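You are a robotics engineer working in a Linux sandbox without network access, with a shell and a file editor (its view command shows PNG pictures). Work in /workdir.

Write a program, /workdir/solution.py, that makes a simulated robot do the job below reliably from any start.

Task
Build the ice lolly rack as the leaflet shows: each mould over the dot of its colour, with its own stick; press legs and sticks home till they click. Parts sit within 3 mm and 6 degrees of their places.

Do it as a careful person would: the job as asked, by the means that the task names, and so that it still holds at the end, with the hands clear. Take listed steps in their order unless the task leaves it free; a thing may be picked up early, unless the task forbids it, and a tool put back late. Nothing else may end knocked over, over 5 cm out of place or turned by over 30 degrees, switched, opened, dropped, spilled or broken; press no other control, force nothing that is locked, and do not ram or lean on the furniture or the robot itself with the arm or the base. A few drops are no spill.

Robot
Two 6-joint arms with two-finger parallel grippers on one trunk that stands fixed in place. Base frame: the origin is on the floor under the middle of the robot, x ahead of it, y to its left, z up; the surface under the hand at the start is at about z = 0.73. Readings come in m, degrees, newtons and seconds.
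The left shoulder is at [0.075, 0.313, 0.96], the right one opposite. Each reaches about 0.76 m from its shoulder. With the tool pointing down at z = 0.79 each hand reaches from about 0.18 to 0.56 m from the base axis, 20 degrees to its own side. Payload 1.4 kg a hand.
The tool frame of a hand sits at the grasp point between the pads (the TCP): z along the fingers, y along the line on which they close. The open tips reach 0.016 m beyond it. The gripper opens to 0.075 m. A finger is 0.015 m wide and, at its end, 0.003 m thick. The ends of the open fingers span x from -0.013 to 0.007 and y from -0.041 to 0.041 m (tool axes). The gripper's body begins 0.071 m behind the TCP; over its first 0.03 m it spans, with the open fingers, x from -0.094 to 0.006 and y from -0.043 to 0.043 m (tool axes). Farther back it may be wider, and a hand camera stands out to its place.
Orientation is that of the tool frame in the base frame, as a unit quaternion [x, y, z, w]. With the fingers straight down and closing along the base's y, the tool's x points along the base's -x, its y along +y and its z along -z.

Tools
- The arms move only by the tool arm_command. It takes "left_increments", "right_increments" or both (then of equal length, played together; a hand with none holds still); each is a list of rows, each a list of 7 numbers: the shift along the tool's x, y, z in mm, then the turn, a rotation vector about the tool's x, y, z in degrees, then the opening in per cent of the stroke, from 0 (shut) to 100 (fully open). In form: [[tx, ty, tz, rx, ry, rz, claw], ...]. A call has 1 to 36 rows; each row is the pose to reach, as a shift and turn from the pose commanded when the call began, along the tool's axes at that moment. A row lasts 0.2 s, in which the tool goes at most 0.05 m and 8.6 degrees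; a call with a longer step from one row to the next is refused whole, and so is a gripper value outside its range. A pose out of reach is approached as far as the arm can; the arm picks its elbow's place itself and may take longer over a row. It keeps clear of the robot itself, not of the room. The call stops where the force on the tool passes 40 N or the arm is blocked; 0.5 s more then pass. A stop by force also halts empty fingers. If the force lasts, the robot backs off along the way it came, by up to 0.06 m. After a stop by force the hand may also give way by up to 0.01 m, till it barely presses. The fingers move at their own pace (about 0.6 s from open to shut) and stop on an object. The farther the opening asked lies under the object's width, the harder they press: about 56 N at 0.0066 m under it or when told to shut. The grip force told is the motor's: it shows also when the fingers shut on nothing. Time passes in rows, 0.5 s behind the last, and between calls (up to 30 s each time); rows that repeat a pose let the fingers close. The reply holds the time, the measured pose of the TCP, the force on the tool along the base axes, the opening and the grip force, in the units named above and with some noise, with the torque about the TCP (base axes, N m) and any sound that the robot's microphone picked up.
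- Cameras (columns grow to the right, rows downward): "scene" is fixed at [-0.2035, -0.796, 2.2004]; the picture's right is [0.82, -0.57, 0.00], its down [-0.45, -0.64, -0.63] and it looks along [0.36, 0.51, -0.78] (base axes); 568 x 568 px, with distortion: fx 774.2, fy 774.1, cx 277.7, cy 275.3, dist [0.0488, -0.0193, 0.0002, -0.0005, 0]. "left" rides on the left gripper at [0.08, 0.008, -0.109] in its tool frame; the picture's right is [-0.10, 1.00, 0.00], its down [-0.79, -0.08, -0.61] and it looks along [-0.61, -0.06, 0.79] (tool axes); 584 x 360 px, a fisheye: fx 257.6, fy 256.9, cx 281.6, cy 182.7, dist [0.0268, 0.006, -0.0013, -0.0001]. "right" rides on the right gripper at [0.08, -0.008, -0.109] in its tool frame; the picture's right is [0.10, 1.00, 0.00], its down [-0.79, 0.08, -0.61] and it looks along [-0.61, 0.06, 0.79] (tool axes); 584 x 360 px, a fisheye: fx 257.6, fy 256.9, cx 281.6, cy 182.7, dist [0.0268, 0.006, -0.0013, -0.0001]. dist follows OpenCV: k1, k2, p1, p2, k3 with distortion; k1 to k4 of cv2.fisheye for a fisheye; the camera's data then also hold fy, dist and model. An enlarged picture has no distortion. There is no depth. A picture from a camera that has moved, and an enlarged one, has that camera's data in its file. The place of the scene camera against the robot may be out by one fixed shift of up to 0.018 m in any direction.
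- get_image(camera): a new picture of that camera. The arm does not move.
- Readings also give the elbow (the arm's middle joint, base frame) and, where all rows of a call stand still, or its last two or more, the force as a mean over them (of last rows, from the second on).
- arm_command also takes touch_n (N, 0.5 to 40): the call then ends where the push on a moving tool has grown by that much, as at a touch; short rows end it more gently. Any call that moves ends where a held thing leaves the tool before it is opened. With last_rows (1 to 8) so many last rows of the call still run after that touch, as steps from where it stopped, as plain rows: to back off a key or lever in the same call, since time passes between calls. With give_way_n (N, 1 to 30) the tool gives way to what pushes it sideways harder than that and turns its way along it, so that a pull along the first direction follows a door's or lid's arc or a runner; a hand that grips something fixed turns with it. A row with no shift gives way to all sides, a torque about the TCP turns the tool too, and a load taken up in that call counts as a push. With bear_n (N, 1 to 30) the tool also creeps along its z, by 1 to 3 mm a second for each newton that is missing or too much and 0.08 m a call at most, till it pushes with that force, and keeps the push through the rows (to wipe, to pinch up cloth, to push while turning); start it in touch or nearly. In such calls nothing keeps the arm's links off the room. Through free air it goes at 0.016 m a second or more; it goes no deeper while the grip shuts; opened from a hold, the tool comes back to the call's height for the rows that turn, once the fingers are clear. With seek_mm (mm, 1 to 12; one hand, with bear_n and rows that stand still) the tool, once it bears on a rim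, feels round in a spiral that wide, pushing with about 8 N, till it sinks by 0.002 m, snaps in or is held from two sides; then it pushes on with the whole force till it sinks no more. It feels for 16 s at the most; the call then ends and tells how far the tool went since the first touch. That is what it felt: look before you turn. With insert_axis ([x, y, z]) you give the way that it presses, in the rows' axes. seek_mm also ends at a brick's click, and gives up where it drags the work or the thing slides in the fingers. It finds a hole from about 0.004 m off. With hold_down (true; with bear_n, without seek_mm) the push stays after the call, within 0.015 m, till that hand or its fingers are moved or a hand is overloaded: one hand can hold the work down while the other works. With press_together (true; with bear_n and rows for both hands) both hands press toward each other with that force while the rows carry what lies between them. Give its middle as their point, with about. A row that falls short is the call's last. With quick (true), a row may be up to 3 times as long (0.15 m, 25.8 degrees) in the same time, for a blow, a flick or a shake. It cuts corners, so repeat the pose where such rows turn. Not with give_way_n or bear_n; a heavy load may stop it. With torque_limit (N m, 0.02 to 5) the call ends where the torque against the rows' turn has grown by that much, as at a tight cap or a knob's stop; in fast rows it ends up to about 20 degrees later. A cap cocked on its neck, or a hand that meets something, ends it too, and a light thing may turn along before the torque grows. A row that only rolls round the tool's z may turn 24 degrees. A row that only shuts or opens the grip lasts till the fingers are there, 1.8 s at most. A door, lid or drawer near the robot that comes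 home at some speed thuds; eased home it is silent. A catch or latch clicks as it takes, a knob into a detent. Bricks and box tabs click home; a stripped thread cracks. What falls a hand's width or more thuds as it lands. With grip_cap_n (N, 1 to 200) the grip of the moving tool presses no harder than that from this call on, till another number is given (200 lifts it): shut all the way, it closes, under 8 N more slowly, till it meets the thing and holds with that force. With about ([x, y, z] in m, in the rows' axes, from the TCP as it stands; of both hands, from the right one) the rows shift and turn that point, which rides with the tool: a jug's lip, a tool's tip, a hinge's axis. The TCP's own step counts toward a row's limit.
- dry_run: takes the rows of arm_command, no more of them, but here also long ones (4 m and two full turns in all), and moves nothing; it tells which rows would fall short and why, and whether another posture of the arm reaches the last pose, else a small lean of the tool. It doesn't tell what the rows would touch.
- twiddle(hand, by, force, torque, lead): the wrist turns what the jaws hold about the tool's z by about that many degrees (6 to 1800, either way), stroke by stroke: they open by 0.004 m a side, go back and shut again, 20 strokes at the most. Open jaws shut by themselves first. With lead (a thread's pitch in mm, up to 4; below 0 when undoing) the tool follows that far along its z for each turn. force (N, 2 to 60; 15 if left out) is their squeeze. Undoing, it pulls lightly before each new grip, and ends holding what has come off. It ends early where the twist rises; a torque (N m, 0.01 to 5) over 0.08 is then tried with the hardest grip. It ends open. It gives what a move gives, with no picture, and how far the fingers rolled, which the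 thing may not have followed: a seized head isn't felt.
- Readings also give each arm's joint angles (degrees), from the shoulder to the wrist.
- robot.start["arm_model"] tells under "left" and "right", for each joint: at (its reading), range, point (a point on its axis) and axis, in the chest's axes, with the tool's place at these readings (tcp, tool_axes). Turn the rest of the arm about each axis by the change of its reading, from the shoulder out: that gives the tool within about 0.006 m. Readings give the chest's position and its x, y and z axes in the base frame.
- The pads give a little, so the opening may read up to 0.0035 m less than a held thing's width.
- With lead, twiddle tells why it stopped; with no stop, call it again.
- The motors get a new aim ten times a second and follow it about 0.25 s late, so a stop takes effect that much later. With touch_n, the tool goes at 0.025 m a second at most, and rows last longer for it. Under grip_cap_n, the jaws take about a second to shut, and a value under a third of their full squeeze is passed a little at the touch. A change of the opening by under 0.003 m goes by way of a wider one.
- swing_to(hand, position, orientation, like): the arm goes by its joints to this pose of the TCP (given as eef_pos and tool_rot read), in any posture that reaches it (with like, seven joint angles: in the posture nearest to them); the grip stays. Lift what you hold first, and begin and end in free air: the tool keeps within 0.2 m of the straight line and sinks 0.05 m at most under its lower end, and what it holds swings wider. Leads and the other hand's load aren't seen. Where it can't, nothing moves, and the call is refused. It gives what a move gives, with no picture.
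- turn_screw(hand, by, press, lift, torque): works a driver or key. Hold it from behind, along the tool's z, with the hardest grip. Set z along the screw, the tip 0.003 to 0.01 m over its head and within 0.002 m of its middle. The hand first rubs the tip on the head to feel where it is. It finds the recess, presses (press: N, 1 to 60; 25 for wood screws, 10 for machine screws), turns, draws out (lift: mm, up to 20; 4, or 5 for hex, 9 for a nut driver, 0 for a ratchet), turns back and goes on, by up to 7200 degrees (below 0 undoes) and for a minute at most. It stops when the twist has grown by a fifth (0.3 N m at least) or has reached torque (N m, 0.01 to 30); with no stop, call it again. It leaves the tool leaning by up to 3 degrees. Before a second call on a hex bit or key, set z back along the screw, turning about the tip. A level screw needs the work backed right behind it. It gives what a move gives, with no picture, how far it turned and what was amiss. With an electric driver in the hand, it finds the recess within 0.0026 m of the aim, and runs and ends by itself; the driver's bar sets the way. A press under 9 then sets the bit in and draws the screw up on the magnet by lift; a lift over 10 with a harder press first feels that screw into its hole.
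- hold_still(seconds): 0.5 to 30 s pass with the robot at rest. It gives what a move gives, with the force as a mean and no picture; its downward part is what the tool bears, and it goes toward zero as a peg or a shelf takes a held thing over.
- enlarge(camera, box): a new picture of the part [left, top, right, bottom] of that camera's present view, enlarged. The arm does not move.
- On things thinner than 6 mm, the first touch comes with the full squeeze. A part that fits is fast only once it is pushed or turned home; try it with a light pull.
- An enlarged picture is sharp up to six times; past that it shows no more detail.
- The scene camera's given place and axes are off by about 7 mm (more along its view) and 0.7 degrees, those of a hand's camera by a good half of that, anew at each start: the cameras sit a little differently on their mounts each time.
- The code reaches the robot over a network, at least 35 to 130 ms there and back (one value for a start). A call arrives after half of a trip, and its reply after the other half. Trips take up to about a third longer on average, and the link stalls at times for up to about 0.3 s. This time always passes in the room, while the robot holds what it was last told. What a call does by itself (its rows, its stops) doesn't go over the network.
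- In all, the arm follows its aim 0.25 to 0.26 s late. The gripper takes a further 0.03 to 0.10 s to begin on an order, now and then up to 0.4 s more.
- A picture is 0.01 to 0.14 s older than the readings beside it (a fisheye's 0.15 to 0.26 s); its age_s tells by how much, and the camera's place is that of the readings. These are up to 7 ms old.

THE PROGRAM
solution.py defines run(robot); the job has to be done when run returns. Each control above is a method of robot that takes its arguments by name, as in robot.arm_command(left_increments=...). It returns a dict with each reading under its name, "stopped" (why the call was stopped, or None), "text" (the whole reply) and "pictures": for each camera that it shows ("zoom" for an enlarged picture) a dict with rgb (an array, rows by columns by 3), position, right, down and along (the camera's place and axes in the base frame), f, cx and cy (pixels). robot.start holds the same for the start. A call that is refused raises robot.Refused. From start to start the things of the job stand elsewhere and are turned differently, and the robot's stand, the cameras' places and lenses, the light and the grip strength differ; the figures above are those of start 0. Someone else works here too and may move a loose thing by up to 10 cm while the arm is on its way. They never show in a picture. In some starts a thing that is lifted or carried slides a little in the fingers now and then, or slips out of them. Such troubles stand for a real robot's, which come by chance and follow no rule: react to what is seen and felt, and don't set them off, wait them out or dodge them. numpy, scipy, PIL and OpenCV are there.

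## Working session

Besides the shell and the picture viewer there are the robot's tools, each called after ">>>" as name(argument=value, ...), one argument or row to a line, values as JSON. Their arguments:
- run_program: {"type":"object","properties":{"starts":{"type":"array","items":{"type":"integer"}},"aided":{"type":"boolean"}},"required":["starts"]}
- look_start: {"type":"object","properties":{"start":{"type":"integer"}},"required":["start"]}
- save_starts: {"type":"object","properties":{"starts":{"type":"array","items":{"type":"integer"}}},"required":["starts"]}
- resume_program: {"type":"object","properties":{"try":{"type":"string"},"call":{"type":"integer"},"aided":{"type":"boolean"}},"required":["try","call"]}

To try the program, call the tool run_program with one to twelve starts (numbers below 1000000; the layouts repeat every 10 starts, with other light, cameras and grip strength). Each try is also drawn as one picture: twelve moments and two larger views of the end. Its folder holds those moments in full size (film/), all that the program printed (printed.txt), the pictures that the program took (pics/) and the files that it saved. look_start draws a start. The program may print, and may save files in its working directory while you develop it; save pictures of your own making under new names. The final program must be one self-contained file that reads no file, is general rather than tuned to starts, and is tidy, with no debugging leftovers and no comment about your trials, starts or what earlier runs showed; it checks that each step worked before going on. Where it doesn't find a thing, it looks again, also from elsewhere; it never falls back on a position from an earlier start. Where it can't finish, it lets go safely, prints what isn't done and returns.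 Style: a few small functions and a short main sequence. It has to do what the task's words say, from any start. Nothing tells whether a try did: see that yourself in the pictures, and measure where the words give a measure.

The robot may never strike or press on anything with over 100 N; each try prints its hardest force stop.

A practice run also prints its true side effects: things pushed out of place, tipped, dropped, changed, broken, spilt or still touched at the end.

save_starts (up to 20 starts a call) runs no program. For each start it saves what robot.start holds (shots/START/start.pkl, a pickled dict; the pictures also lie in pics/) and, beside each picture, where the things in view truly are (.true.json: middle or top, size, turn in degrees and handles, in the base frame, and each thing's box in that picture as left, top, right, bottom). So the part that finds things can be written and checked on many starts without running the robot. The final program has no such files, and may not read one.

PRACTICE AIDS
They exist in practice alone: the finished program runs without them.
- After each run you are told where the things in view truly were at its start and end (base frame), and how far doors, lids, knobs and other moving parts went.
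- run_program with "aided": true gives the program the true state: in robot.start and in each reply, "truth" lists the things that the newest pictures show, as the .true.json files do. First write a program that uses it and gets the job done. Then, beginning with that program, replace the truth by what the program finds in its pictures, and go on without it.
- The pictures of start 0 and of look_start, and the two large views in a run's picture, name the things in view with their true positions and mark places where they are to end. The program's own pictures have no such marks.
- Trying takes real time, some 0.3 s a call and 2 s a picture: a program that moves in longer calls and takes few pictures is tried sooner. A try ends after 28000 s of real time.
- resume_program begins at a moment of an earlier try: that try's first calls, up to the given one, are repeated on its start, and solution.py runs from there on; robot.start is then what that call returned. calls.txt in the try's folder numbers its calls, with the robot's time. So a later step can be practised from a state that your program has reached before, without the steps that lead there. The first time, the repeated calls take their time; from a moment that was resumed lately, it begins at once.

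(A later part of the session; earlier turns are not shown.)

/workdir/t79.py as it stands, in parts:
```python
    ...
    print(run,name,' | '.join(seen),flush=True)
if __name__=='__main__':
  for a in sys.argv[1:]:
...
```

>>> run_program(
  starts=[100,101,102,103,104,105,106,107,108,109],
)

```text
start 100: the program ran to its end; ended at 2791 s after 1547 calls; force stops 0; side effects: none; picture: runs/029_start100/film.png
truly, at the start (base frame, m): drip pan middle [0.37, -0.21, 0.752], turned -90.0 degrees; rack plate middle [0.33, 0.09, 0.756], turned -90.0 degrees; lolly mould middle [0.63, 0.425, 0.77], turned 12.0 degrees; lolly mould middle [0.45, 0.513, 0.781], turned 88.0 degrees; lolly mould middle [0.443, 0.341, 0.781], turned -97.0 degrees; lolly mould middle [0.49, 0.411, 0.781], turned -44.0 degrees; lolly mould middle [0.563, 0.191, 0.781], turned 98.0 degrees; lolly mould middle [0.502, 0.282, 0.781], turned 176.0 degrees; rack leg middle [0.375, 0.425, 0.791], turned -90.0 degrees; rack leg middle [0.375, 0.345, 0.791], turned -90.0 degrees; lolly stick middle [0.471, -0.215, 0.758], turned 30.0 degrees; lolly stick middle [0.652, -0.138, 0.745], turned 97.0 degrees; lolly stick middle [0.458, -0.323, 0.753], turned 142.0 degrees; lolly stick middle [0.441, -0.285, 0.754], turned 48.0 degrees; lolly stick middle [0.577, -0.026, 0.758], turned -159.0 degrees; lolly stick middle [0.284, -0.15, 0.76], turned 26.0 degrees
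truly, at the end (base frame, m): drip pan middle [0.456, 0.091, 0.758], turned -90.0 degrees; rack plate middle [0.457, 0.09, 0.833], turned -90.0 degrees; lolly mould middle [0.456, 0.19, 0.812], turned -91.0 degrees; lolly mould middle [0.456, 0.15, 0.812], turned 90.0 degrees; lolly mould middle [0.456, 0.109, 0.812], turned -90.0 degrees; lolly mould middle [0.457, 0.069, 0.812], turned -89.0 degrees; lolly mould middle [0.458, 0.029, 0.812], turned 90.0 degrees; lolly mould middle [0.457, -0.011, 0.812], turned 89.0 degrees; rack leg middle [0.455, 0.228, 0.796], turned -90.0 degrees; rack leg middle [0.457, -0.046, 0.796], turned -90.0 degrees; lolly stick middle [0.457, 0.19, 0.842], turned -90.0 degrees; lolly stick middle [0.456, 0.149, 0.843], turned 90.0 degrees; lolly stick middle [0.455, 0.109, 0.842], turned -90.0 degrees; lolly stick middle [0.457, 0.069, 0.842], turned 90.0 degrees; lolly stick middle [0.458, 0.029, 0.842], turned -89.0 degrees; lolly stick middle [0.457, -0.011, 0.842], turned 90.0 degrees
neither hand can get at the orange stick.
All parts are in place.

start 101: the program ran to its end; ended at 2605 s after 1497 calls; force stops 0; side effects: none; picture: runs/029_start101/film.png
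truly, at the start (base frame, m): drip pan middle [0.404, -0.433, 0.752], turned -110.0 degrees; rack plate middle [0.38, -0.06, 0.756], turned -90.0 degrees; lolly mould middle [0.337, 0.254, 0.781], turned -26.0 degrees; lolly mould middle [0.521, 0.132, 0.781], turned -67.0 degrees; lolly mould middle [0.701, 0.274, 0.77], turned -3.0 degrees; lolly mould middle [0.392, 0.361, 0.781], turned -41.0 degrees; lolly mould middle [0.714, 0.323, 0.743], turned -33.0 degrees; lolly mould middle [0.537, 0.35, 0.781], turned 156.0 degrees; rack leg middle [0.425, 0.275, 0.791], turned -90.0 degrees; rack leg middle [0.425, 0.195, 0.791], turned -90.0 degrees; lolly stick middle [0.615, -0.033, 0.758], turned 176.0 degrees; lolly stick middle [0.683, -0.466, 0.742], turned -172.0 degrees; lolly stick middle [0.603, -0.118, 0.758], turned -98.0 degrees; lolly stick middle [0.473, -0.253, 0.758], turned -164.0 degrees; lolly stick middle [0.678, -0.656, 0.747], turned 146.0 degrees; lolly stick middle [0.568, -0.255, 0.758], turned 158.0 degrees
truly, at the end (base frame, m): drip pan middle [0.505, -0.058, 0.758], turned 89.0 degrees; rack plate middle [0.504, -0.058, 0.833], turned -90.0 degrees; lolly mould middle [0.505, 0.041, 0.812], turned -90.0 degrees; lolly mould middle [0.503, 0.002, 0.812], turned -90.0 degrees; lolly mould middle [0.505, -0.038, 0.812], turned -90.0 degrees; lolly mould middle [0.504, -0.079, 0.812], turned -90.0 degrees; lolly mould middle [0.504, -0.119, 0.812], turned -90.0 degrees; lolly mould middle [0.503, -0.158, 0.812], turned 90.0 degrees; rack leg middle [0.505, 0.079, 0.796], turned -90.0 degrees; rack leg middle [0.504, -0.195, 0.796], turned -90.0 degrees; lolly stick middle [0.504, 0.041, 0.842], turned 90.0 degrees; lolly stick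 middle [0.503, 0.002, 0.842], turned 89.0 degrees; lolly stick middle [0.505, -0.038, 0.842], turned 90.0 degrees; lolly stick middle [0.504, -0.079, 0.842], turned -91.0 degrees; lolly stick middle [0.503, -0.119, 0.842], turned -90.0 degrees; lolly stick middle [0.503, -0.158, 0.842], turned 89.0 degrees
neither hand can get at the blue mould.
neither hand can get at the orange stick.
the fingers have missed the orange stick.
neither hand can get at the orange stick.
the orange stick is caught on something.
the orange stick is caught on something.
neither hand can get at the orange stick.
All parts are in place.

start 102: the program ran to its end; ended at 2130 s after 1241 calls; force stops 0; side effects: none; picture: runs/029_start102/film.png
truly, at the start (base frame, m): drip pan middle [0.394, -0.444, 0.752], turned 100.0 degrees; rack plate middle [0.33, -0.06, 0.756], turned -90.0 degrees; lolly mould middle [0.482, 0.267, 0.781], turned 18.0 degrees; lolly mould middle [0.299, 0.149, 0.781], turned -180.0 degrees; lolly mould middle [0.633, 0.218, 0.77], turned 75.0 degrees; lolly mould middle [0.549, 0.04, 0.781], turned -29.0 degrees; lolly mould middle [0.473, 0.336, 0.781], turned 179.0 degrees; lolly mould middle [0.366, 0.351, 0.781], turned 161.0 degrees; rack leg middle [0.375, 0.275, 0.791], turned -90.0 degrees; rack leg middle [0.375, 0.195, 0.791], turned -90.0 degrees; lolly stick middle [0.482, -0.427, 0.758], turned -54.0 degrees; lolly stick middle [0.477, -0.259, 0.758], turned 18.0 degrees; lolly stick middle [0.606, -0.489, 0.747], turned 108.0 degrees; lolly stick middle [0.647, -0.316, 0.746], turned -85.0 degrees; lolly stick middle [0.369, -0.206, 0.758], turned 139.0 degrees; lolly stick middle [0.602, -0.411, 0.76], turned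 -175.0 degrees
truly, at the end (base frame, m): drip pan middle [0.454, -0.059, 0.758], turned 89.0 degrees; rack plate middle [0.454, -0.059, 0.833], turned -90.0 degrees; lolly mould middle [0.455, 0.039, 0.812], turned 90.0 degrees; lolly mould middle [0.454, 0.0, 0.812], turned 90.0 degrees; lolly mould middle [0.453, -0.039, 0.812], turned 90.0 degrees; lolly mould middle [0.453, -0.08, 0.812], turned -90.0 degrees; lolly mould middle [0.453, -0.12, 0.812], turned 90.0 degrees; lolly mould middle [0.455, -0.16, 0.812], turned 90.0 degrees; rack leg middle [0.455, 0.077, 0.796], turned -90.0 degrees; rack leg middle [0.454, -0.197, 0.796], turned -90.0 degrees; lolly stick middle [0.455, 0.039, 0.843], turned 90.0 degrees; lolly stick middle [0.453, 0.0, 0.843], turned 89.0 degrees; lolly stick middle [0.452, -0.039, 0.842], turned -90.0 degrees; lolly stick middle [0.453, -0.08, 0.842], turned -91.0 degrees; lolly stick middle [0.454, -0.12, 0.842], turned 91.0 degrees; lolly stick middle [0.455, -0.16, 0.842], turned -91.0 degrees
neither hand can get at the yellow stick.
the green stick has left the hand.
the blue stick has slid in the fingers.
All parts are in place.

start 103: the program ran to its end; ended at 3089 s after 1763 calls; force stops 0; side effects: none; picture: runs/029_start103/film.png
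truly, at the start (base frame, m): drip pan middle [0.305, -0.334, 0.752], turned 85.0 degrees; rack plate middle [0.33, 0.04, 0.756], turned -90.0 degrees; lolly mould middle [0.614, 0.493, 0.775], turned -7.0 degrees; lolly mould middle [0.503, 0.413, 0.754], turned -96.0 degrees; lolly mould middle [0.599, 0.299, 0.782], turned 13.0 degrees; lolly mould middle [0.393, 0.435, 0.781], turned -53.0 degrees; lolly mould middle [0.55, 0.019, 0.781], turned -70.0 degrees; lolly mould middle [0.46, 0.329, 0.781], turned 137.0 degrees; rack leg middle [0.375, 0.375, 0.791], turned -90.0 degrees; rack leg middle [0.375, 0.295, 0.791], turned -90.0 degrees; lolly stick middle [0.483, -0.285, 0.758], turned -167.0 degrees; lolly stick middle [0.398, -0.144, 0.758], turned -156.0 degrees; lolly stick middle [0.471, -0.437, 0.756], turned -172.0 degrees; lolly stick middle [0.536, -0.089, 0.758], turned 50.0 degrees; lolly stick middle [0.468, -0.169, 0.758], turned -161.0 degrees; lolly stick middle [0.477, -0.358, 0.758], turned 35.0 degrees
truly, at the end (base frame, m): drip pan middle [0.437, 0.039, 0.758], turned -87.0 degrees; rack plate middle [0.438, 0.039, 0.833], turned -88.0 degrees; lolly mould middle [0.433, 0.138, 0.812], turned -88.0 degrees; lolly mould middle [0.507, 0.421, 0.754], turned -94.0 degrees; lolly mould middle [0.436, 0.058, 0.812], turned -88.0 degrees; lolly mould middle [0.438, 0.019, 0.812], turned -88.0 degrees; lolly mould middle [0.439, -0.02, 0.812], turned -88.0 degrees; lolly mould middle [0.441, -0.062, 0.812], turned 92.0 degrees; rack leg middle [0.443, -0.097, 0.796], turned 92.0 degrees; rack leg middle [0.432, 0.177, 0.796], turned -88.0 degrees; lolly stick middle [0.432, 0.138, 0.842], turned -88.0 degrees; lolly stick middle [0.388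, -0.146, 0.758], turned -154.0 degrees; lolly stick middle [0.435, 0.058, 0.843], turned -88.0 degrees; lolly stick middle [0.438, 0.019, 0.842], turned 93.0 degrees; lolly stick middle [0.439, -0.02, 0.842], turned -90.0 degrees; lolly stick middle [0.44, -0.062, 0.842], turned 93.0 degrees
the orange mould is caught on something.
the left hand is caught on something.
the left hand is caught on something.
neither hand can get at the orange mould.
the orange mould is caught on something.
the orange mould is caught on something.
the orange mould is caught on something.
neither hand can get at the orange mould.
the orange mould is caught on something.
the orange mould is caught on something.
the orange mould is caught on something.
neither hand can get at the orange mould.
the orange mould is caught on something.
the orange mould is caught on something.
the orange mould is caught on something.
Not in place: orange mould, orange stick.

start 104: the program ran to its end; ended at 2315 s after 1310 calls; force stops 1, the hardest at 40 N; side effects: none; picture: runs/029_start104/film.png
truly, at the start (base frame, m): drip pan middle [0.42, -0.31, 0.752], turned -90.0 degrees; rack plate middle [0.38, -0.01, 0.756], turned -90.0 degrees; lolly mould middle [0.7, 0.415, 0.77], turned 130.0 degrees; lolly mould middle [0.5, 0.441, 0.776], turned 4.0 degrees; lolly mould middle [0.692, 0.266, 0.77], turned 143.0 degrees; lolly mould middle [0.411, 0.413, 0.781], turned 69.0 degrees; lolly mould middle [0.558, 0.4, 0.782], turned 22.0 degrees; lolly mould middle [0.597, 0.006, 0.781], turned -141.0 degrees; rack leg middle [0.425, 0.325, 0.791], turned -90.0 degrees; rack leg middle [0.425, 0.245, 0.791], turned -90.0 degrees; lolly stick middle [0.499, -0.332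, 0.758], turned 146.0 degrees; lolly stick middle [0.601, -0.063, 0.758], turned -154.0 degrees; lolly stick middle [0.516, -0.233, 0.758], turned -18.0 degrees; lolly stick middle [0.684, -0.417, 0.747], turned 94.0 degrees; lolly stick middle [0.594, -0.124, 0.758], turned -151.0 degrees; lolly stick middle [0.521, -0.405, 0.758], turned -150.0 degrees
truly, at the end (base frame, m): drip pan middle [0.505, -0.011, 0.758], turned -90.0 degrees; rack plate middle [0.505, -0.01, 0.833], turned -90.0 degrees; lolly mould middle [0.505, 0.09, 0.812], turned 89.0 degrees; lolly mould middle [0.505, 0.05, 0.812], turned -90.0 degrees; lolly mould middle [0.504, 0.009, 0.812], turned 90.0 degrees; lolly mould middle [0.504, -0.029, 0.812], turned 90.0 degrees; lolly mould middle [0.505, -0.071, 0.812], turned 90.0 degrees; lolly mould middle [0.504, -0.11, 0.812], turned -89.0 degrees; rack leg middle [0.505, 0.127, 0.796], turned -90.0 degrees; rack leg middle [0.505, -0.147, 0.796], turned -90.0 degrees; lolly stick middle [0.504, 0.09, 0.842], turned 90.0 degrees; lolly stick middle [0.505, 0.05, 0.842], turned 89.0 degrees; lolly stick middle [0.504, 0.009, 0.842], turned 89.0 degrees; lolly stick middle [0.504, -0.029, 0.843], turned -90.0 degrees; lolly stick middle [0.506, -0.071, 0.842], turned -91.0 degrees; lolly stick middle [0.503, -0.11, 0.842], turned -91.0 degrees
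the blue stick is caught on something.
All parts are in place.

start 105: the program ran to its end; ended at 2051 s after 1151 calls; force stops 0; side effects: none; picture: runs/029_start105/film.png
truly, at the start (base frame, m): drip pan middle [0.461, -0.433, 0.752], turned -85.0 degrees; rack plate middle [0.33, -0.01, 0.756], turned -90.0 degrees; lolly mould middle [0.46, 0.188, 0.781], turned -69.0 degrees; lolly mould middle [0.358, 0.29, 0.781], turned -91.0 degrees; lolly mould middle [0.449, 0.315, 0.781], turned -54.0 degrees; lolly mould middle [0.425, 0.438, 0.777], turned -152.0 degrees; lolly mould middle [0.645, 0.298, 0.77], turned 58.0 degrees; lolly mould middle [0.495, 0.384, 0.781], turned 16.0 degrees; rack leg middle [0.375, 0.325, 0.791], turned -90.0 degrees; rack leg middle [0.375, 0.245, 0.791], turned -90.0 degrees; lolly stick middle [0.294, -0.236, 0.758], turned -90.0 degrees; lolly stick middle [0.401, -0.188, 0.758], turned -78.0 degrees; lolly stick middle [0.634, -0.294, 0.742], turned -178.0 degrees; lolly stick middle [0.594, -0.36, 0.758], turned 5.0 degrees; lolly stick middle [0.379, -0.254, 0.758], turned 158.0 degrees; lolly stick middle [0.542, -0.013, 0.753], turned 180.0 degrees
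truly, at the end (base frame, m): drip pan middle [0.455, -0.012, 0.758], turned -90.0 degrees; rack plate middle [0.456, -0.01, 0.833], turned -90.0 degrees; lolly mould middle [0.455, 0.092, 0.812], turned -90.0 degrees; lolly mould middle [0.456, 0.051, 0.812], turned -90.0 degrees; lolly mould middle [0.456, 0.012, 0.812], turned -90.0 degrees; lolly mould middle [0.456, -0.028, 0.812], turned 90.0 degrees; lolly mould middle [0.457, -0.069, 0.812], turned 90.0 degrees; lolly mould middle [0.456, -0.109, 0.812], turned 90.0 degrees; rack leg middle [0.455, 0.126, 0.796], turned 90.0 degrees; rack leg middle [0.455, -0.148, 0.796], turned -90.0 degrees; lolly stick middle [0.455, 0.092, 0.842], turned -89.0 degrees; lolly stick middle [0.457, 0.051, 0.843], turned -90.0 degrees; lolly stick middle [0.456, 0.012, 0.842], turned 89.0 degrees; lolly stick middle [0.456, -0.028, 0.842], turned 91.0 degrees; lolly stick middle [0.456, -0.069, 0.842], turned 90.0 degrees; lolly stick middle [0.456, -0.108, 0.842], turned -89.0 degrees
the fingers have missed the purple stick.
All parts are in place.

start 106: the program ran to its end; ended at 1990 s after 1181 calls; force stops 0; side effects: none; picture: runs/029_start106/film.png
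truly, at the start (base frame, m): drip pan middle [0.32, -0.31, 0.752], turned -90.0 degrees; rack plate middle [0.28, -0.01, 0.756], turned -90.0 degrees; lolly mould middle [0.475, 0.437, 0.77], turned -88.0 degrees; lolly mould middle [0.285, 0.406, 0.781], turned 61.0 degrees; lolly mould middle [0.41, 0.242, 0.781], turned -37.0 degrees; lolly mould middle [0.589, 0.425, 0.77], turned 67.0 degrees; lolly mould middle [0.609, 0.239, 0.743], turned 174.0 degrees; lolly mould middle [0.513, -0.031, 0.781], turned -105.0 degrees; rack leg middle [0.325, 0.325, 0.791], turned -90.0 degrees; rack leg middle [0.325, 0.245, 0.791], turned -90.0 degrees; lolly stick middle [0.481, -0.507, 0.747], turned -124.0 degrees; lolly stick middle [0.441, -0.287, 0.758], turned 99.0 degrees; lolly stick middle [0.252, -0.359, 0.758], turned 96.0 degrees; lolly stick middle [0.545, -0.374, 0.758], turned -28.0 degrees; lolly stick middle [0.417, -0.206, 0.757], turned -129.0 degrees; lolly stick middle [0.433, -0.368, 0.758], turned 29.0 degrees
truly, at the end (base frame, m): drip pan middle [0.406, -0.011, 0.758], turned -90.0 degrees; rack plate middle [0.406, -0.01, 0.833], turned -90.0 degrees; lolly mould middle [0.406, 0.089, 0.812], turned -90.0 degrees; lolly mould middle [0.405, 0.05, 0.812], turned 90.0 degrees; lolly mould middle [0.405, 0.01, 0.812], turned -90.0 degrees; lolly mould middle [0.405, -0.03, 0.812], turned 90.0 degrees; lolly mould middle [0.406, -0.069, 0.812], turned -90.0 degrees; lolly mould middle [0.405, -0.111, 0.812], turned -90.0 degrees; rack leg middle [0.405, 0.127, 0.796], turned -90.0 degrees; rack leg middle [0.405, -0.147, 0.796], turned -90.0 degrees; lolly stick middle [0.406, 0.089, 0.842], turned -90.0 degrees; lolly stick middle [0.406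, 0.05, 0.842], turned -90.0 degrees; lolly stick middle [0.405, 0.01, 0.842], turned 92.0 degrees; lolly stick middle [0.406, -0.03, 0.842], turned 90.0 degrees; lolly stick middle [0.406, -0.069, 0.842], turned -92.0 degrees; lolly stick middle [0.405, -0.111, 0.842], turned 91.0 degrees
All parts are in place.

start 107: the program ran to its end; ended at 2045 s after 1167 calls; force stops 0; side effects: none; picture: runs/029_start107/film.png
truly, at the start (base frame, m): drip pan middle [0.376, -0.415, 0.752], turned 85.0 degrees; rack plate middle [0.28, -0.01, 0.756], turned -90.0 degrees; lolly mould middle [0.299, 0.206, 0.781], turned 94.0 degrees; lolly mould middle [0.584, 0.318, 0.77], turned 89.0 degrees; lolly mould middle [0.525, -0.129, 0.781], turned 139.0 degrees; lolly mould middle [0.25, 0.317, 0.781], turned 132.0 degrees; lolly mould middle [0.392, 0.39, 0.781], turned 38.0 degrees; lolly mould middle [0.511, 0.014, 0.781], turned 26.0 degrees; rack leg middle [0.325, 0.325, 0.791], turned -90.0 degrees; rack leg middle [0.325, 0.245, 0.791], turned -90.0 degrees; lolly stick middle [0.556, -0.507, 0.747], turned 50.0 degrees; lolly stick middle [0.297, -0.284, 0.758], turned 174.0 degrees; lolly stick middle [0.25, -0.364, 0.758], turned 92.0 degrees; lolly stick middle [0.399, -0.247, 0.758], turned -141.0 degrees; lolly stick middle [0.459, -0.265, 0.758], turned 59.0 degrees; lolly stick middle [0.569, -0.394, 0.752], turned 179.0 degrees
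truly, at the end (base frame, m): drip pan middle [0.405, -0.011, 0.758], turned -90.0 degrees; rack plate middle [0.404, -0.009, 0.833], turned -90.0 degrees; lolly mould middle [0.404, 0.091, 0.812], turned 88.0 degrees; lolly mould middle [0.404, 0.051, 0.812], turned 90.0 degrees; lolly mould middle [0.404, 0.011, 0.812], turned 89.0 degrees; lolly mould middle [0.403, -0.028, 0.812], turned 90.0 degrees; lolly mould middle [0.404, -0.069, 0.812], turned 91.0 degrees; lolly mould middle [0.403, -0.108, 0.812], turned 90.0 degrees; rack leg middle [0.405, -0.147, 0.796], turned 90.0 degrees; rack leg middle [0.405, 0.127, 0.796], turned -90.0 degrees; lolly stick middle [0.404, 0.091, 0.842], turned -90.0 degrees; lolly stick middle [0.405, 0.051, 0.842], turned 90.0 degrees; lolly stick middle [0.403, 0.011, 0.842], turned -91.0 degrees; lolly stick middle [0.404, -0.028, 0.842], turned 90.0 degrees; lolly stick middle [0.404, -0.069, 0.842], turned 91.0 degrees; lolly stick middle [0.402, -0.108, 0.842], turned 90.0 degrees
All parts are in place.

start 108: the program ran to its end; ended at 2703 s after 1368 calls; force stops 0; side effects: none; picture: runs/029_start108/film.png
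truly, at the start (base frame, m): drip pan middle [0.423, -0.466, 0.752], turned -70.0 degrees; rack plate middle [0.38, -0.06, 0.756], turned -90.0 degrees; lolly mould middle [0.68, 0.236, 0.77], turned -38.0 degrees; lolly mould middle [0.74, 0.398, 0.743], turned 14.0 degrees; lolly mould middle [0.38, 0.139, 0.781], turned -120.0 degrees; lolly mould middle [0.466, 0.336, 0.781], turned -112.0 degrees; lolly mould middle [0.532, 0.256, 0.781], turned 1.0 degrees; lolly mould middle [0.605, 0.326, 0.784], turned -146.0 degrees; rack leg middle [0.425, 0.275, 0.791], turned -90.0 degrees; rack leg middle [0.425, 0.195, 0.791], turned -90.0 degrees; lolly stick middle [0.591, -0.016, 0.758], turned 45.0 degrees; lolly stick middle [0.546, -0.539, 0.747], turned -66.0 degrees; lolly stick middle [0.348, -0.221, 0.759], turned 28.0 degrees; lolly stick middle [0.535, -0.389, 0.758], turned 168.0 degrees; lolly stick middle [0.624, -0.059, 0.758], turned -85.0 degrees; lolly stick middle [0.548, -0.473, 0.75], turned 90.0 degrees
truly, at the end (base frame, m): drip pan middle [0.505, -0.061, 0.758], turned 90.0 degrees; rack plate middle [0.505, -0.061, 0.833], turned -90.0 degrees; lolly mould middle [0.506, 0.038, 0.812], turned -90.0 degrees; lolly mould middle [0.752, 0.378, 0.743], turned 96.0 degrees; lolly mould middle [0.504, -0.042, 0.812], turned -90.0 degrees; lolly mould middle [0.505, -0.081, 0.812], turned -91.0 degrees; lolly mould middle [0.505, -0.119, 0.812], turned 90.0 degrees; lolly mould middle [0.505, -0.16, 0.812], turned -90.0 degrees; rack leg middle [0.505, -0.197, 0.796], turned -90.0 degrees; rack leg middle [0.504, 0.077, 0.796], turned -90.0 degrees; lolly stick middle [0.507, 0.038, 0.842], turned 89.0 degrees; lolly stick middle [0.546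, -0.539, 0.747], turned -66.0 degrees; lolly stick middle [0.504, -0.042, 0.842], turned 90.0 degrees; lolly stick middle [0.505, -0.081, 0.842], turned -91.0 degrees; lolly stick middle [0.504, -0.119, 0.842], turned 91.0 degrees; lolly stick middle [0.504, -0.16, 0.842], turned 90.0 degrees
the pan has left the hand.
the fingers have missed the pan.
the pan has left the hand.
the left arm falls short.
neither hand can get at the orange mould.
the fingers have missed the orange mould.
neither hand can get at the orange mould.
neither hand can get at the orange mould.
neither hand can get at the orange mould.
neither hand can get at the orange mould.
neither hand can get at the orange mould.
neither hand can get at the orange mould.
neither hand can get at the orange mould.
neither hand can get at the orange mould.
neither hand can get at the orange mould.
neither hand can get at the orange mould.
neither hand can get at the orange mould.
neither hand can get at the orange mould.
neither hand can get at the orange mould.
Not in place: orange mould, orange stick.

start 109: the program ran to its end; ended at 1873 s after 1099 calls; force stops 0; side effects: none; picture: runs/029_start109/film.png
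truly, at the start (base frame, m): drip pan middle [0.237, -0.392, 0.752], turned -90.0 degrees; rack plate middle [0.23, -0.06, 0.756], turned -90.0 degrees; lolly mould middle [0.401, 0.353, 0.781], turned 35.0 degrees; lolly mould middle [0.389, 0.191, 0.781], turned 46.0 degrees; lolly mould middle [0.502, 0.365, 0.782], turned 48.0 degrees; lolly mould middle [0.311, 0.131, 0.781], turned 169.0 degrees; lolly mould middle [0.526, 0.199, 0.77], turned -159.0 degrees; lolly mould middle [0.326, 0.354, 0.781], turned 147.0 degrees; rack leg middle [0.275, 0.275, 0.791], turned -90.0 degrees; rack leg middle [0.275, 0.195, 0.791], turned -90.0 degrees; lolly stick middle [0.445, 0.0, 0.758], turned 49.0 degrees; lolly stick middle [0.54, -0.41, 0.743], turned 150.0 degrees; lolly stick middle [0.451, -0.175, 0.758], turned 147.0 degrees; lolly stick middle [0.446, -0.383, 0.758], turned -9.0 degrees; lolly stick middle [0.302, -0.276, 0.758], turned -63.0 degrees; lolly stick middle [0.363, -0.449, 0.758], turned -33.0 degrees
truly, at the end (base frame, m): drip pan middle [0.356, -0.062, 0.758], turned 90.0 degrees; rack plate middle [0.356, -0.061, 0.833], turned -90.0 degrees; lolly mould middle [0.357, 0.04, 0.812], turned 90.0 degrees; lolly mould middle [0.356, -0.001, 0.812], turned 90.0 degrees; lolly mould middle [0.357, -0.041, 0.812], turned 90.0 degrees; lolly mould middle [0.356, -0.08, 0.812], turned 89.0 degrees; lolly mould middle [0.357, -0.12, 0.812], turned 90.0 degrees; lolly mould middle [0.355, -0.161, 0.812], turned 90.0 degrees; rack leg middle [0.356, 0.076, 0.796], turned -90.0 degrees; rack leg middle [0.355, -0.198, 0.796], turned -90.0 degrees; lolly stick middle [0.356, 0.04, 0.842], turned -89.0 degrees; lolly stick middle [0.356, -0.161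, 0.842], turned 91.0 degrees; checked tea towel middle [0.274, 0.53, 0.748], its own corners [[0.365, 0.647, 0.766], [0.18, 0.638, 0.735], [0.207, 0.425, 0.735], [0.378, 0.425, 0.735]], 37% lying open; linen basket middle [0.365, 0.535, 0.76], turned -90.0 degrees; green napkin middle [0.456, 0.534, 0.745], its own corners [[0.548, 0.645, 0.738], [0.391, 0.645, 0.735], [0.354, 0.443, 0.754], [0.542, 0.429, 0.735]], 60% lying open
the plate has left the hand.
All parts are in place.
```

```bash
cd /workdir; awk '/=====/{p=($0~/orange mould/)} p' runs/029_start103/log.txt | sed 's/array//g; s/  */ /g' | awk '/ try /{n++; last=$0; next} {if(n){print "(" n ") " last; n=0}; print}' | cut -c1-170 | head -75
```

```text
#440 t731 r1301 c86 ===== orange mould 0 
#450 t752 r1325 c86 inspect 0.8725 [ 0.78 -0.37 1.14 0.77 0.97 3.35] [053]
(2) #450 t752 r1333 c95 try left 5.505 [ 1. 0. -0.07 -0.75 258.19 -6.74 -3.04] 0 
#454 t767 r1349 c96 pre-grasp 0.9823 [ 0.03 0.34 -1.82 -1.02 -0.7 0.3 ] [054]
#465 t781 r1364 c96 gripped [-0.24 -0.34 -0.76 0.21 -0.08 -0.25] 0.0474 0.0485 
#468 t785 r1374 c96 held up 0.009183 10.55 0.02706 5 
#486 t807 r1406 c97 TROUBLE the orange mould is caught on something 
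#495 t818 r1424 c99 find rack 0.9144 [055]
#495 t818 r1424 c99 board [-0.55 0.92 0. 0. 0. -0.07] 
#676 t1136 r1942 c134 ===== orange mould 1 
#685 t1153 r1962 c134 inspect 0.8267 [-1.09 3.31 -0.44 -1.37 -6.56 6.48] [104]
(7) #685 t1153 r1976 c147 try left 5.868 [ 1. 0. 9.24 -36.65 225.24 -9.96 0.25] 0 
#690 t1177 r2000 c149 pre-grasp 0.9881 [ 0.95 -0.3 0.26 1.72 1.14 -0.65] [105]
#697 t1186 r2012 c149 gripped [-0.29 -0.7 0.04 -0.24 0.2 0.15] 0.0365 0.0365 
#702 t1192 r2027 c149 held up 0.002744 11.29 0.01893 3 
#704 t1194 r2033 c149 held up 0.02797 10.93 0.02706 7 
#724 t1216 r2086 c149 held up 0.003496 9.048 0.01679 5 
#728 t1221 r2096 c149 held up 0.006138 1.612 0.02224 6 
#729 t1222 r2097 c149 TROUBLE the left hand is caught on something 
#731 t1225 r2103 c150 held up 0.007237 9.813 0.02075 6 
#742 t1244 r2131 c152 find rack 0.8682 [106]
#742 t1244 r2131 c152 board [-2.27 -0.17 0. 0. 0. -0.11] 
#742 t1244 r2131 c152 ===== orange mould 2 
#749 t1256 r2150 c153 inspect 0.8527 [-1.38 -4.56 0.33 0.81 1.41 8.06] [107]
(4) #749 t1256 r2158 c160 try left 6.31 [ 1. 0. 4.94 1.34 237.6 -8.77 3.67] 0 
#754 t1274 r2178 c161 pre-grasp 0.9485 [-0.05 0.02 -0.82 0.61 0.32 0.61] [108]
#765 t1288 r2194 c161 gripped [-1.24 0.39 -0.09 -0.21 -0.09 0.12] 0.0476 0.0485 
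#772 t1296 r2217 c162 held up 0.02414 15.04 0.02246 7 
#777 t1301 r2229 c162 held up 0.00428 9.401 0.0169 4 
#786 t1311 r2251 c162 held up 0.002289 9.096 0.01298 3 
#797 t1325 r2279 c162 held up 0.02106 11.08 0.02014 7 
#798 t1326 r2280 c162 TROUBLE the left hand is caught on something 
#809 t1346 r2309 c164 find rack 0.832 [109]
#809 t1346 r2309 c164 board [-9.43 -0.26 0. 0. 0. 1.4 ] 
#809 t1346 r2309 c164 ===== orange mould 3 
#818 t1363 r2329 c165 inspect 0.08627 [ 3.46 -2.01 0.46 -1.1 -3.64 -1.15] [110]
#818 t1363 r2329 c166 inspect wider 0.02 0.8762 [111]
#818 t1363 r2329 c166 TROUBLE neither hand can get at the orange mould 
#818 t1363 r2329 c166 ===== orange mould 4 
#824 t1372 r2340 c166 inspect 0.8377 [ 0.52 -0.17 -0.28 0.75 0.25 -0.94] [112]
(21) #824 t1372 r2375 c196 try left 3.62 [ 1. 1. 10.79 14.37 251.89 6.71 -2.73] 0.005 
#829 t1411 r2406 c197 pre-grasp 0.7158 [-0.11 -0.76 1.38 0.1 -0.11 0.04] [113]
#836 t1421 r2416 c197 gripped [ 0.41 0.17 -0.7 0.05 0. -0.08] 0.0394 0.0385 
#839 t1425 r2423 c197 held up 0.02702 8.072 0.02537 7 
#855 t1444 r2448 c198 TROUBLE the orange mould is caught on something 
#864 t1458 r2470 c200 find rack 0.8904 [114]
#864 t1458 r2470 c200 board [0.41 0.66 0. 0. 0. 0.06] 
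#864 t1458 r2470 c200 ===== orange mould 5 
#871 t1471 r2486 c201 inspect 0.8079 [ 2.27 2.67 1.23 -0.79 -4.41 6.18] [115]
(4) #871 t1471 r2495 c209 try left 5.23 [ 1. 1. 11.55 13.38 263.03 6.51 -3.46] 0 
#875 t1485 r2512 c210 pre-grasp 0.8507 [ 0.41 -0.75 0.89 0.21 0.19 0.16] [116]
#880 t1493 r2521 c210 gripped [-0.12 0.06 -1.12 -0. -0.21 -0.13] 0.0391 0.0385 
#886 t1500 r2537 c210 held up 0.02443 8.646 0.02372 7 
#899 t1516 r2564 c210 TROUBLE the orange mould is caught on something 
#908 t1531 r2585 c213 find rack 0.9096 [117]
#908 t1531 r2585 c213 board [-0.23 -0.48 0. 0. 0. -0.06] 
#908 t1531 r2585 c213 ===== orange mould 6 
#917 t1548 r2604 c213 inspect 0.8847 [ 0.93 -0.53 -0.29 -0.94 -3.91 5.83] [118]
(3) #917 t1548 r2608 c217 try left 5.359 [ 1. 1. 11.33 13.54 249.25 4.37 -3.15] 0 
#921 t1558 r2620 c219 pre-grasp 0.9284 [ 0.32 0.02 -0.3 0.34 -0.07 -1.25] [119]
#933 t1573 r2637 c219 gripped [-0.24 -0.55 0.68 -0.07 -0.12 0.09] 0.0391 0.0385 
#936 t1577 r2645 c219 held up 0.0255 11.15 0.02469 7 
#950 t1595 r2667 c219 TROUBLE the orange mould is caught on something 
#959 t1607 r2689 c222 find rack 0.8244 [120]
#959 t1607 r2689 c222 board [0.32 2.52 0. 0. 0. 0.08] 
#959 t1607 r2689 c222 ===== orange mould 7 
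#967 t1622 r2706 c222 inspect 0.8273 [ 0.93 -1.55 0.38 -0.33 -3.3 4.36] [121]
#967 t1622 r2744 c255 spots [(([35., 0., 0.]), 5.7), (([24.75, 24.75, 0. ]), 7.5), (([ 0., 35., 0.]), 4.5), (([-24.75, 24.75, 0. ]), 3.4), (([-35., 0., 0.]), 1.4), (([-24
#972 t1663 r2778 c256 shove left [ 0. 35. 0.] [ 41.4 316.13 -4.95] 
#977 t1669 r2789 c256 held up 0.004513 5.421 0.02168 3 
#980 t1674 r2794 c256 TROUBLE neither hand can get at the orange mould 
#980 t1674 r2794 c256 ===== orange mould 8 
#987 t1685 r2809 c257 inspect 0.1572 [ 3.19 -1.61 -2.76 1.52 -3.6 1.98] [122]
#987 t1685 r2809 c257 inspect wider 0.02 0.8474 [123]
(8) #987 t1685 r2820 c268 try left 5.624 [ 1. 1. 9.09 11.01 256.75 5.31 -1.71] 0 
```

```bash
cd /workdir; awk '/=====/{p=($0~/orange mould/ || $0~/= pan/)} p' runs/029_start108/log.txt | sed 's/array//g; s/  */ /g' | awk '/ try /{n++; last=$0; next} {if(n){print "(" n ") " last; n=0}; print}' | grep -vE "feel|press|relaxed|over|low |onto|upright" | cut -c1-330 | head -75
```

```text
#146 t203 r506 c56 ===== pan 0 
#152 t242 r539 c57 inspect 0.9132 [ 0.48 0.71 0.65 -0.81 0.49 0.14] [001]
(1) #152 t242 r545 c59 try right 2.002 [ 1. 1. 6.75 25.45 203.43 -0.74 -1.14] 0 
#156 t251 r557 c59 pre-grasp 0.9231 [ 0.16 -0.65 -0.84 -0.08 0.95 -0.54] [002]
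#159 t256 r563 c59 gripped [-1.14 -0.77 -0.08 0.04 0.32 -0.01] 0.0547 0.0565 
#160 t259 r567 c59 STOPPED right stopped in row 6 (right hand): the held thing left the tool; the commanded pose is now the measured one 0 
#160 t259 r567 c59 TROUBLE the pan has left the hand 
#160 t259 r567 c59 ===== pan 1 
#166 t266 r580 c60 inspect 0.7962 [-9.23 0.72 1.66 0.09 16.89 -1.49] [003]
(1) #166 t266 r588 c68 try right 2.517 [ 1. 1. 24.97 21.32 191.09 -0.5 1.07] 0 
#170 t280 r603 c68 pre-grasp 0.6923 [ 1.26 1.37 -2.95 -0.52 2.33 -0.45] [004]
#174 t287 r610 c68 gripped [-0.07 0.42 -0.91 -0.08 0.1 0.35] 0.0021 0.0565 
#176 t292 r614 c68 TROUBLE the fingers have missed the pan 
#188 t315 r645 c69 find rack 0.964 [005]
#188 t315 r645 c69 board [ 0.03 1.09 0. 0. 0. -0.01] 
#188 t315 r645 c69 ===== pan 2 
#197 t333 r666 c69 inspect 0.2022 [-4.5 -5.49 1.16 0.43 -1.77 -1.79] [006]
#197 t333 r667 c70 inspect wider 0.02 0.9247 [007]
(1) #197 t333 r668 c71 try right 1.878 [ 1. 1. 2.29 25.47 158.34 1.02 -1.23] 0 
#201 t340 r677 c71 pre-grasp 0.9556 [-0.35 0.27 1.26 -0.28 -0.65 0.05] [008]
#207 t347 r686 c71 gripped [-0.42 -0.95 0.19 0.17 -0.23 -0.1 ] 0.0552 0.0565 
#208 t350 r689 c71 STOPPED right stopped in row 6 (right hand): the held thing left the tool; the commanded pose is now the measured one 0.0001 
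#208 t350 r689 c71 TROUBLE the pan has left the hand 
#208 t350 r689 c71 ===== pan 3 
#214 t359 r702 c72 inspect 0.8271 [-0.18 0.34 -7.46 0. -0.82 -0.65] [009]
(1) #214 t359 r708 c77 try right 2.301 [ 1. 1. -9.83 25.41 230.31 -1.54 -1.85] 0 
#218 t370 r721 c77 pre-grasp 0.8448 [ 0.32 -0.88 -0.44 0.17 -0.33 0.16] [010]
#221 t375 r727 c77 gripped [-0.54 0.31 0.68 -0.25 -0.03 0.16] 0.0553 0.0565 
#223 t379 r732 c77 own right 0.519 pass None 
#227 t386 r746 c78 watch 0.8429 1.991 [-0.27 0.82 -0.98 1.76 -0. 1.63] 0.0553 [011]
#231 t394 r760 c78 watch 0.8118 0.8704 [ 1.02 0.26 -0.9 0.27 0.07 3.03] 0.0553 [012]
#231 t394 r760 c79 in hand [ 0.94 0.33 -0.98 0.28 0.02 2.98] 
#252 t422 r805 c79 sits pan 0.8793 [-0.08 -0.42 0.47 0.19 1.71 -0.04] 1.2 [017]
#252 t422 r805 c79 sits pan 0.8793 [-0.08 -0.42 0.47 0.19 1.71 -0.04] 1.2 [018]
#515 t876 r1545 c119 ===== orange mould 0 
#525 t899 r1572 c119 inspect 0.1067 [-5.24 4.36 5.79 2.12 -2.45 1.21] [069]
#525 t899 r1573 c120 inspect wider 0.02 0.7806 [070]
#525 t899 r1575 c122 TROUBLE neither hand can get at the orange mould 
#735 t1276 r2199 c165 ===== orange mould 1 
#745 t1297 r2225 c165 inspect 0.8028 [-1.46 0.88 -0.55 0.02 0.06 0.34] [119]
(2) #745 t1297 r2233 c173 try left 10.24 [ 1. 1. 8.73 0.52 324.04 -0.93 20.19] 0 
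#749 t1309 r2248 c174 pre-grasp 0.7016 [ 1.56 0.68 0.27 0.5 0.01 -0.2 ] [120]
#764 t1328 r2268 c174 gripped [-0.82 0.66 0.05 -0. 0.21 0.13] 0.0018 0.0485 
#766 t1334 r2275 c174 TROUBLE the fingers have missed the orange mould 
#776 t1349 r2299 c176 find rack 0.7848 [121]
#776 t1349 r2299 c176 board [-1.19 2.77 0. 0. 0. 0.11] 
#776 t1349 r2299 c176 ===== orange mould 2 
#784 t1365 r2318 c177 inspect 0.076 [ 2.41 -3.95 -2.75 0.28 -1.27 -1.43] [122]
#784 t1365 r2319 c177 inspect wider 0.02 0.5561 [123]
#793 t1377 r2341 c179 inspect wider 0.13 0.7696 [124]
#793 t1377 r2344 c181 TROUBLE neither hand can get at the orange mould 
#793 t1377 r2344 c181 ===== orange mould 3 
#799 t1388 r2358 c181 inspect 0.8319 [-0.64 -1.75 2.19 1.82 -1.85 0.3 ] [125]
#799 t1388 r2362 c185 TROUBLE neither hand can get at the orange mould 
#799 t1388 r2362 c185 ===== orange mould 4 
#805 t1400 r2375 c185 inspect 0.777 [-0.03 0.92 -1.87 -0.04 -0.17 -0.56] [126]
#805 t1400 r2408 c214 spots [(([35., 0., 0.]), 27.7), (([24.75, 24.75, 0. ]), 27.6), (([ 0., 35., 0.]), 29.2), (([-24.75, 24.75, 0. ]), 32.6), (([-35., 0., 0.]), 33.7), (([-24.75, -24.75, 0. ]), 32.3), (([ -0., -35., 0.]), 28.2), (([ 24.75, -24.75, 0. ]), 28.1), (([70., 0., 0.]), 32.7), (([49.5, 49.5, 0. ]), 29.2), (([ 0., 70., 
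#805 t1400 r2408 c214 TROUBLE neither hand can get at the orange mould 
#805 t1400 r2408 c214 ===== orange mould 5 
#811 t1436 r2440 c215 inspect 0.6824 [-0.21 -0.84 1.73 -1.07 1.75 0.28] [127]
#811 t1436 r2441 c215 inspect wider 0.02 0.6843 [128]
#811 t1436 r2480 c246 spots [(([35., 0., 0.]), 28.4), (([24.75, 24.75, 0. ]), 28.6), (([ 0., 35., 0.]), 30.0), (([-24.75, 24.75, 0. ]), 32.4), (([-35., 0., 0.]), 32.9), (([-24.75, -24.75, 0. ]), 31.4), (([ -0., -35., 0.]), 29.0), (([ 24.75, -24.75, 0. ]), 25.9), (([70., 0., 0.]), 32.1), (([49.5, 49.5, 0. ]), 29.9), (([ 0., 70., 
#811 t1436 r2480 c246 TROUBLE neither hand can get at the orange mould 
#811 t1436 r2480 c246 ===== orange mould 6 
#818 t1477 r2517 c247 inspect 0.8006 [ 0.19 -0.17 0.16 -0.14 -0.06 -2.67] [129]
#818 t1477 r2548 c276 spots [(([35., 0., 0.]), 29.5), (([24.75, 24.75, 0. ]), 30.2), (([ 0., 35., 0.]), 31.4), (([-24.75, 24.75, 0. ]), 34.8), (([-35., 0., 0.]), 32.3), (([-24.75, -24.75, 0. ]), 31.3), (([ -0., -35., 0.]), 30.3), (([ 24.75, -24.75, 0. ]), 30.4), (([70., 0., 0.]), 34.0), (([49.5, 49.5, 0. ]), 31.7), (([ 0., 70., 
#818 t1477 r2548 c276 TROUBLE neither hand can get at the orange mould 
#818 t1477 r2548 c276 ===== orange mould 7 
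#825 t1518 r2588 c277 inspect 0.7828 [-0.12 0.17 -1.36 1.01 -1.46 1.69] [130]
#825 t1518 r2623 c308 spots [(([35., 0., 0.]), 28.6), (([24.75, 24.75, 0. ]), 28.8), (([ 0., 35., 0.]), 30.1), (([-24.75, 24.75, 0. ]), 34.6), (([-35., 0., 0.]), 33.0), (([-24.75, -24.75, 0. ]), 30.5), (([ -0., -35., 0.]), 29.7), (([ 24.75, -24.75, 0. ]), 26.2), (([70., 0., 0.]), 32.7), (([49.5, 49.5, 0. ]), 30.3), (([ 0., 70., 
#825 t1518 r2623 c308 TROUBLE neither hand can get at the orange mould 
#825 t1518 r2623 c308 ===== orange mould 8 
#832 t1558 r2664 c308 inspect 0.7874 [ 0.3 0.31 0.17 -0.92 0.08 1. ] [131]
#832 t1558 r2696 c339 spots [(([35., 0., 0.]), 29.1), (([24.75, 24.75, 0. ]), 28.7), (([ 0., 35., 0.]), 30.2), (([-24.75, 24.75, 0. ]), 33.8), (([-35., 0., 0.]), 33.2), (([-24.75, -24.75, 0. ]), 30.4), (([ -0., -35., 0.]), 28.0), (([ 24.75, -24.75, 0. ]), 26.0), (([70., 0., 0.]), 30.0), (([49.5, 49.5, 0. ]), 30.4), (([ 0., 70., 
#832 t1558 r2696 c339 TROUBLE neither hand can get at the orange mould 
```

```bash
cd /workdir; cat > mm.py <<'E'
import sys,cv2,numpy as np
def mm(out,files,w=400,cols=4):
    ims=[]
    for f in files:
        i=cv2.imread(f); s=w/max(i.shape[:2]); i=cv2.resize(i,None,fx=s,fy=s,interpolation=cv2.INTER_AREA)
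        i=np.pad(i,((0,w-i.shape[0]),(0,w-i.shape[1]),(0,0)))[:w,:w].copy(); cv2.putText(i,f.split('/')[-1],(3,14),0,.5,(0,0,255),1); ims.append(i)
    while len(ims)%cols: ims.append(ims[0]*0)
    cv2.imwrite(out,np.vstack([np.hstack(ims[k:k+cols]) for k in range(0,len(ims),cols)]))
if __name__=='__main__':
    run=sys.argv[1]; mm('v/a.jpg',['runs/%s/n%03d.jpg'%(run,int(k)) for k in sys.argv[2:]])
E
python3 mm.py 029_start103 53 54 104 105 111 112 113 116; cp v/a.jpg v/b.jpg; python3 mm.py 029_start108 70 119 120 123 124 125 2 4
```

```text
(no output)
```

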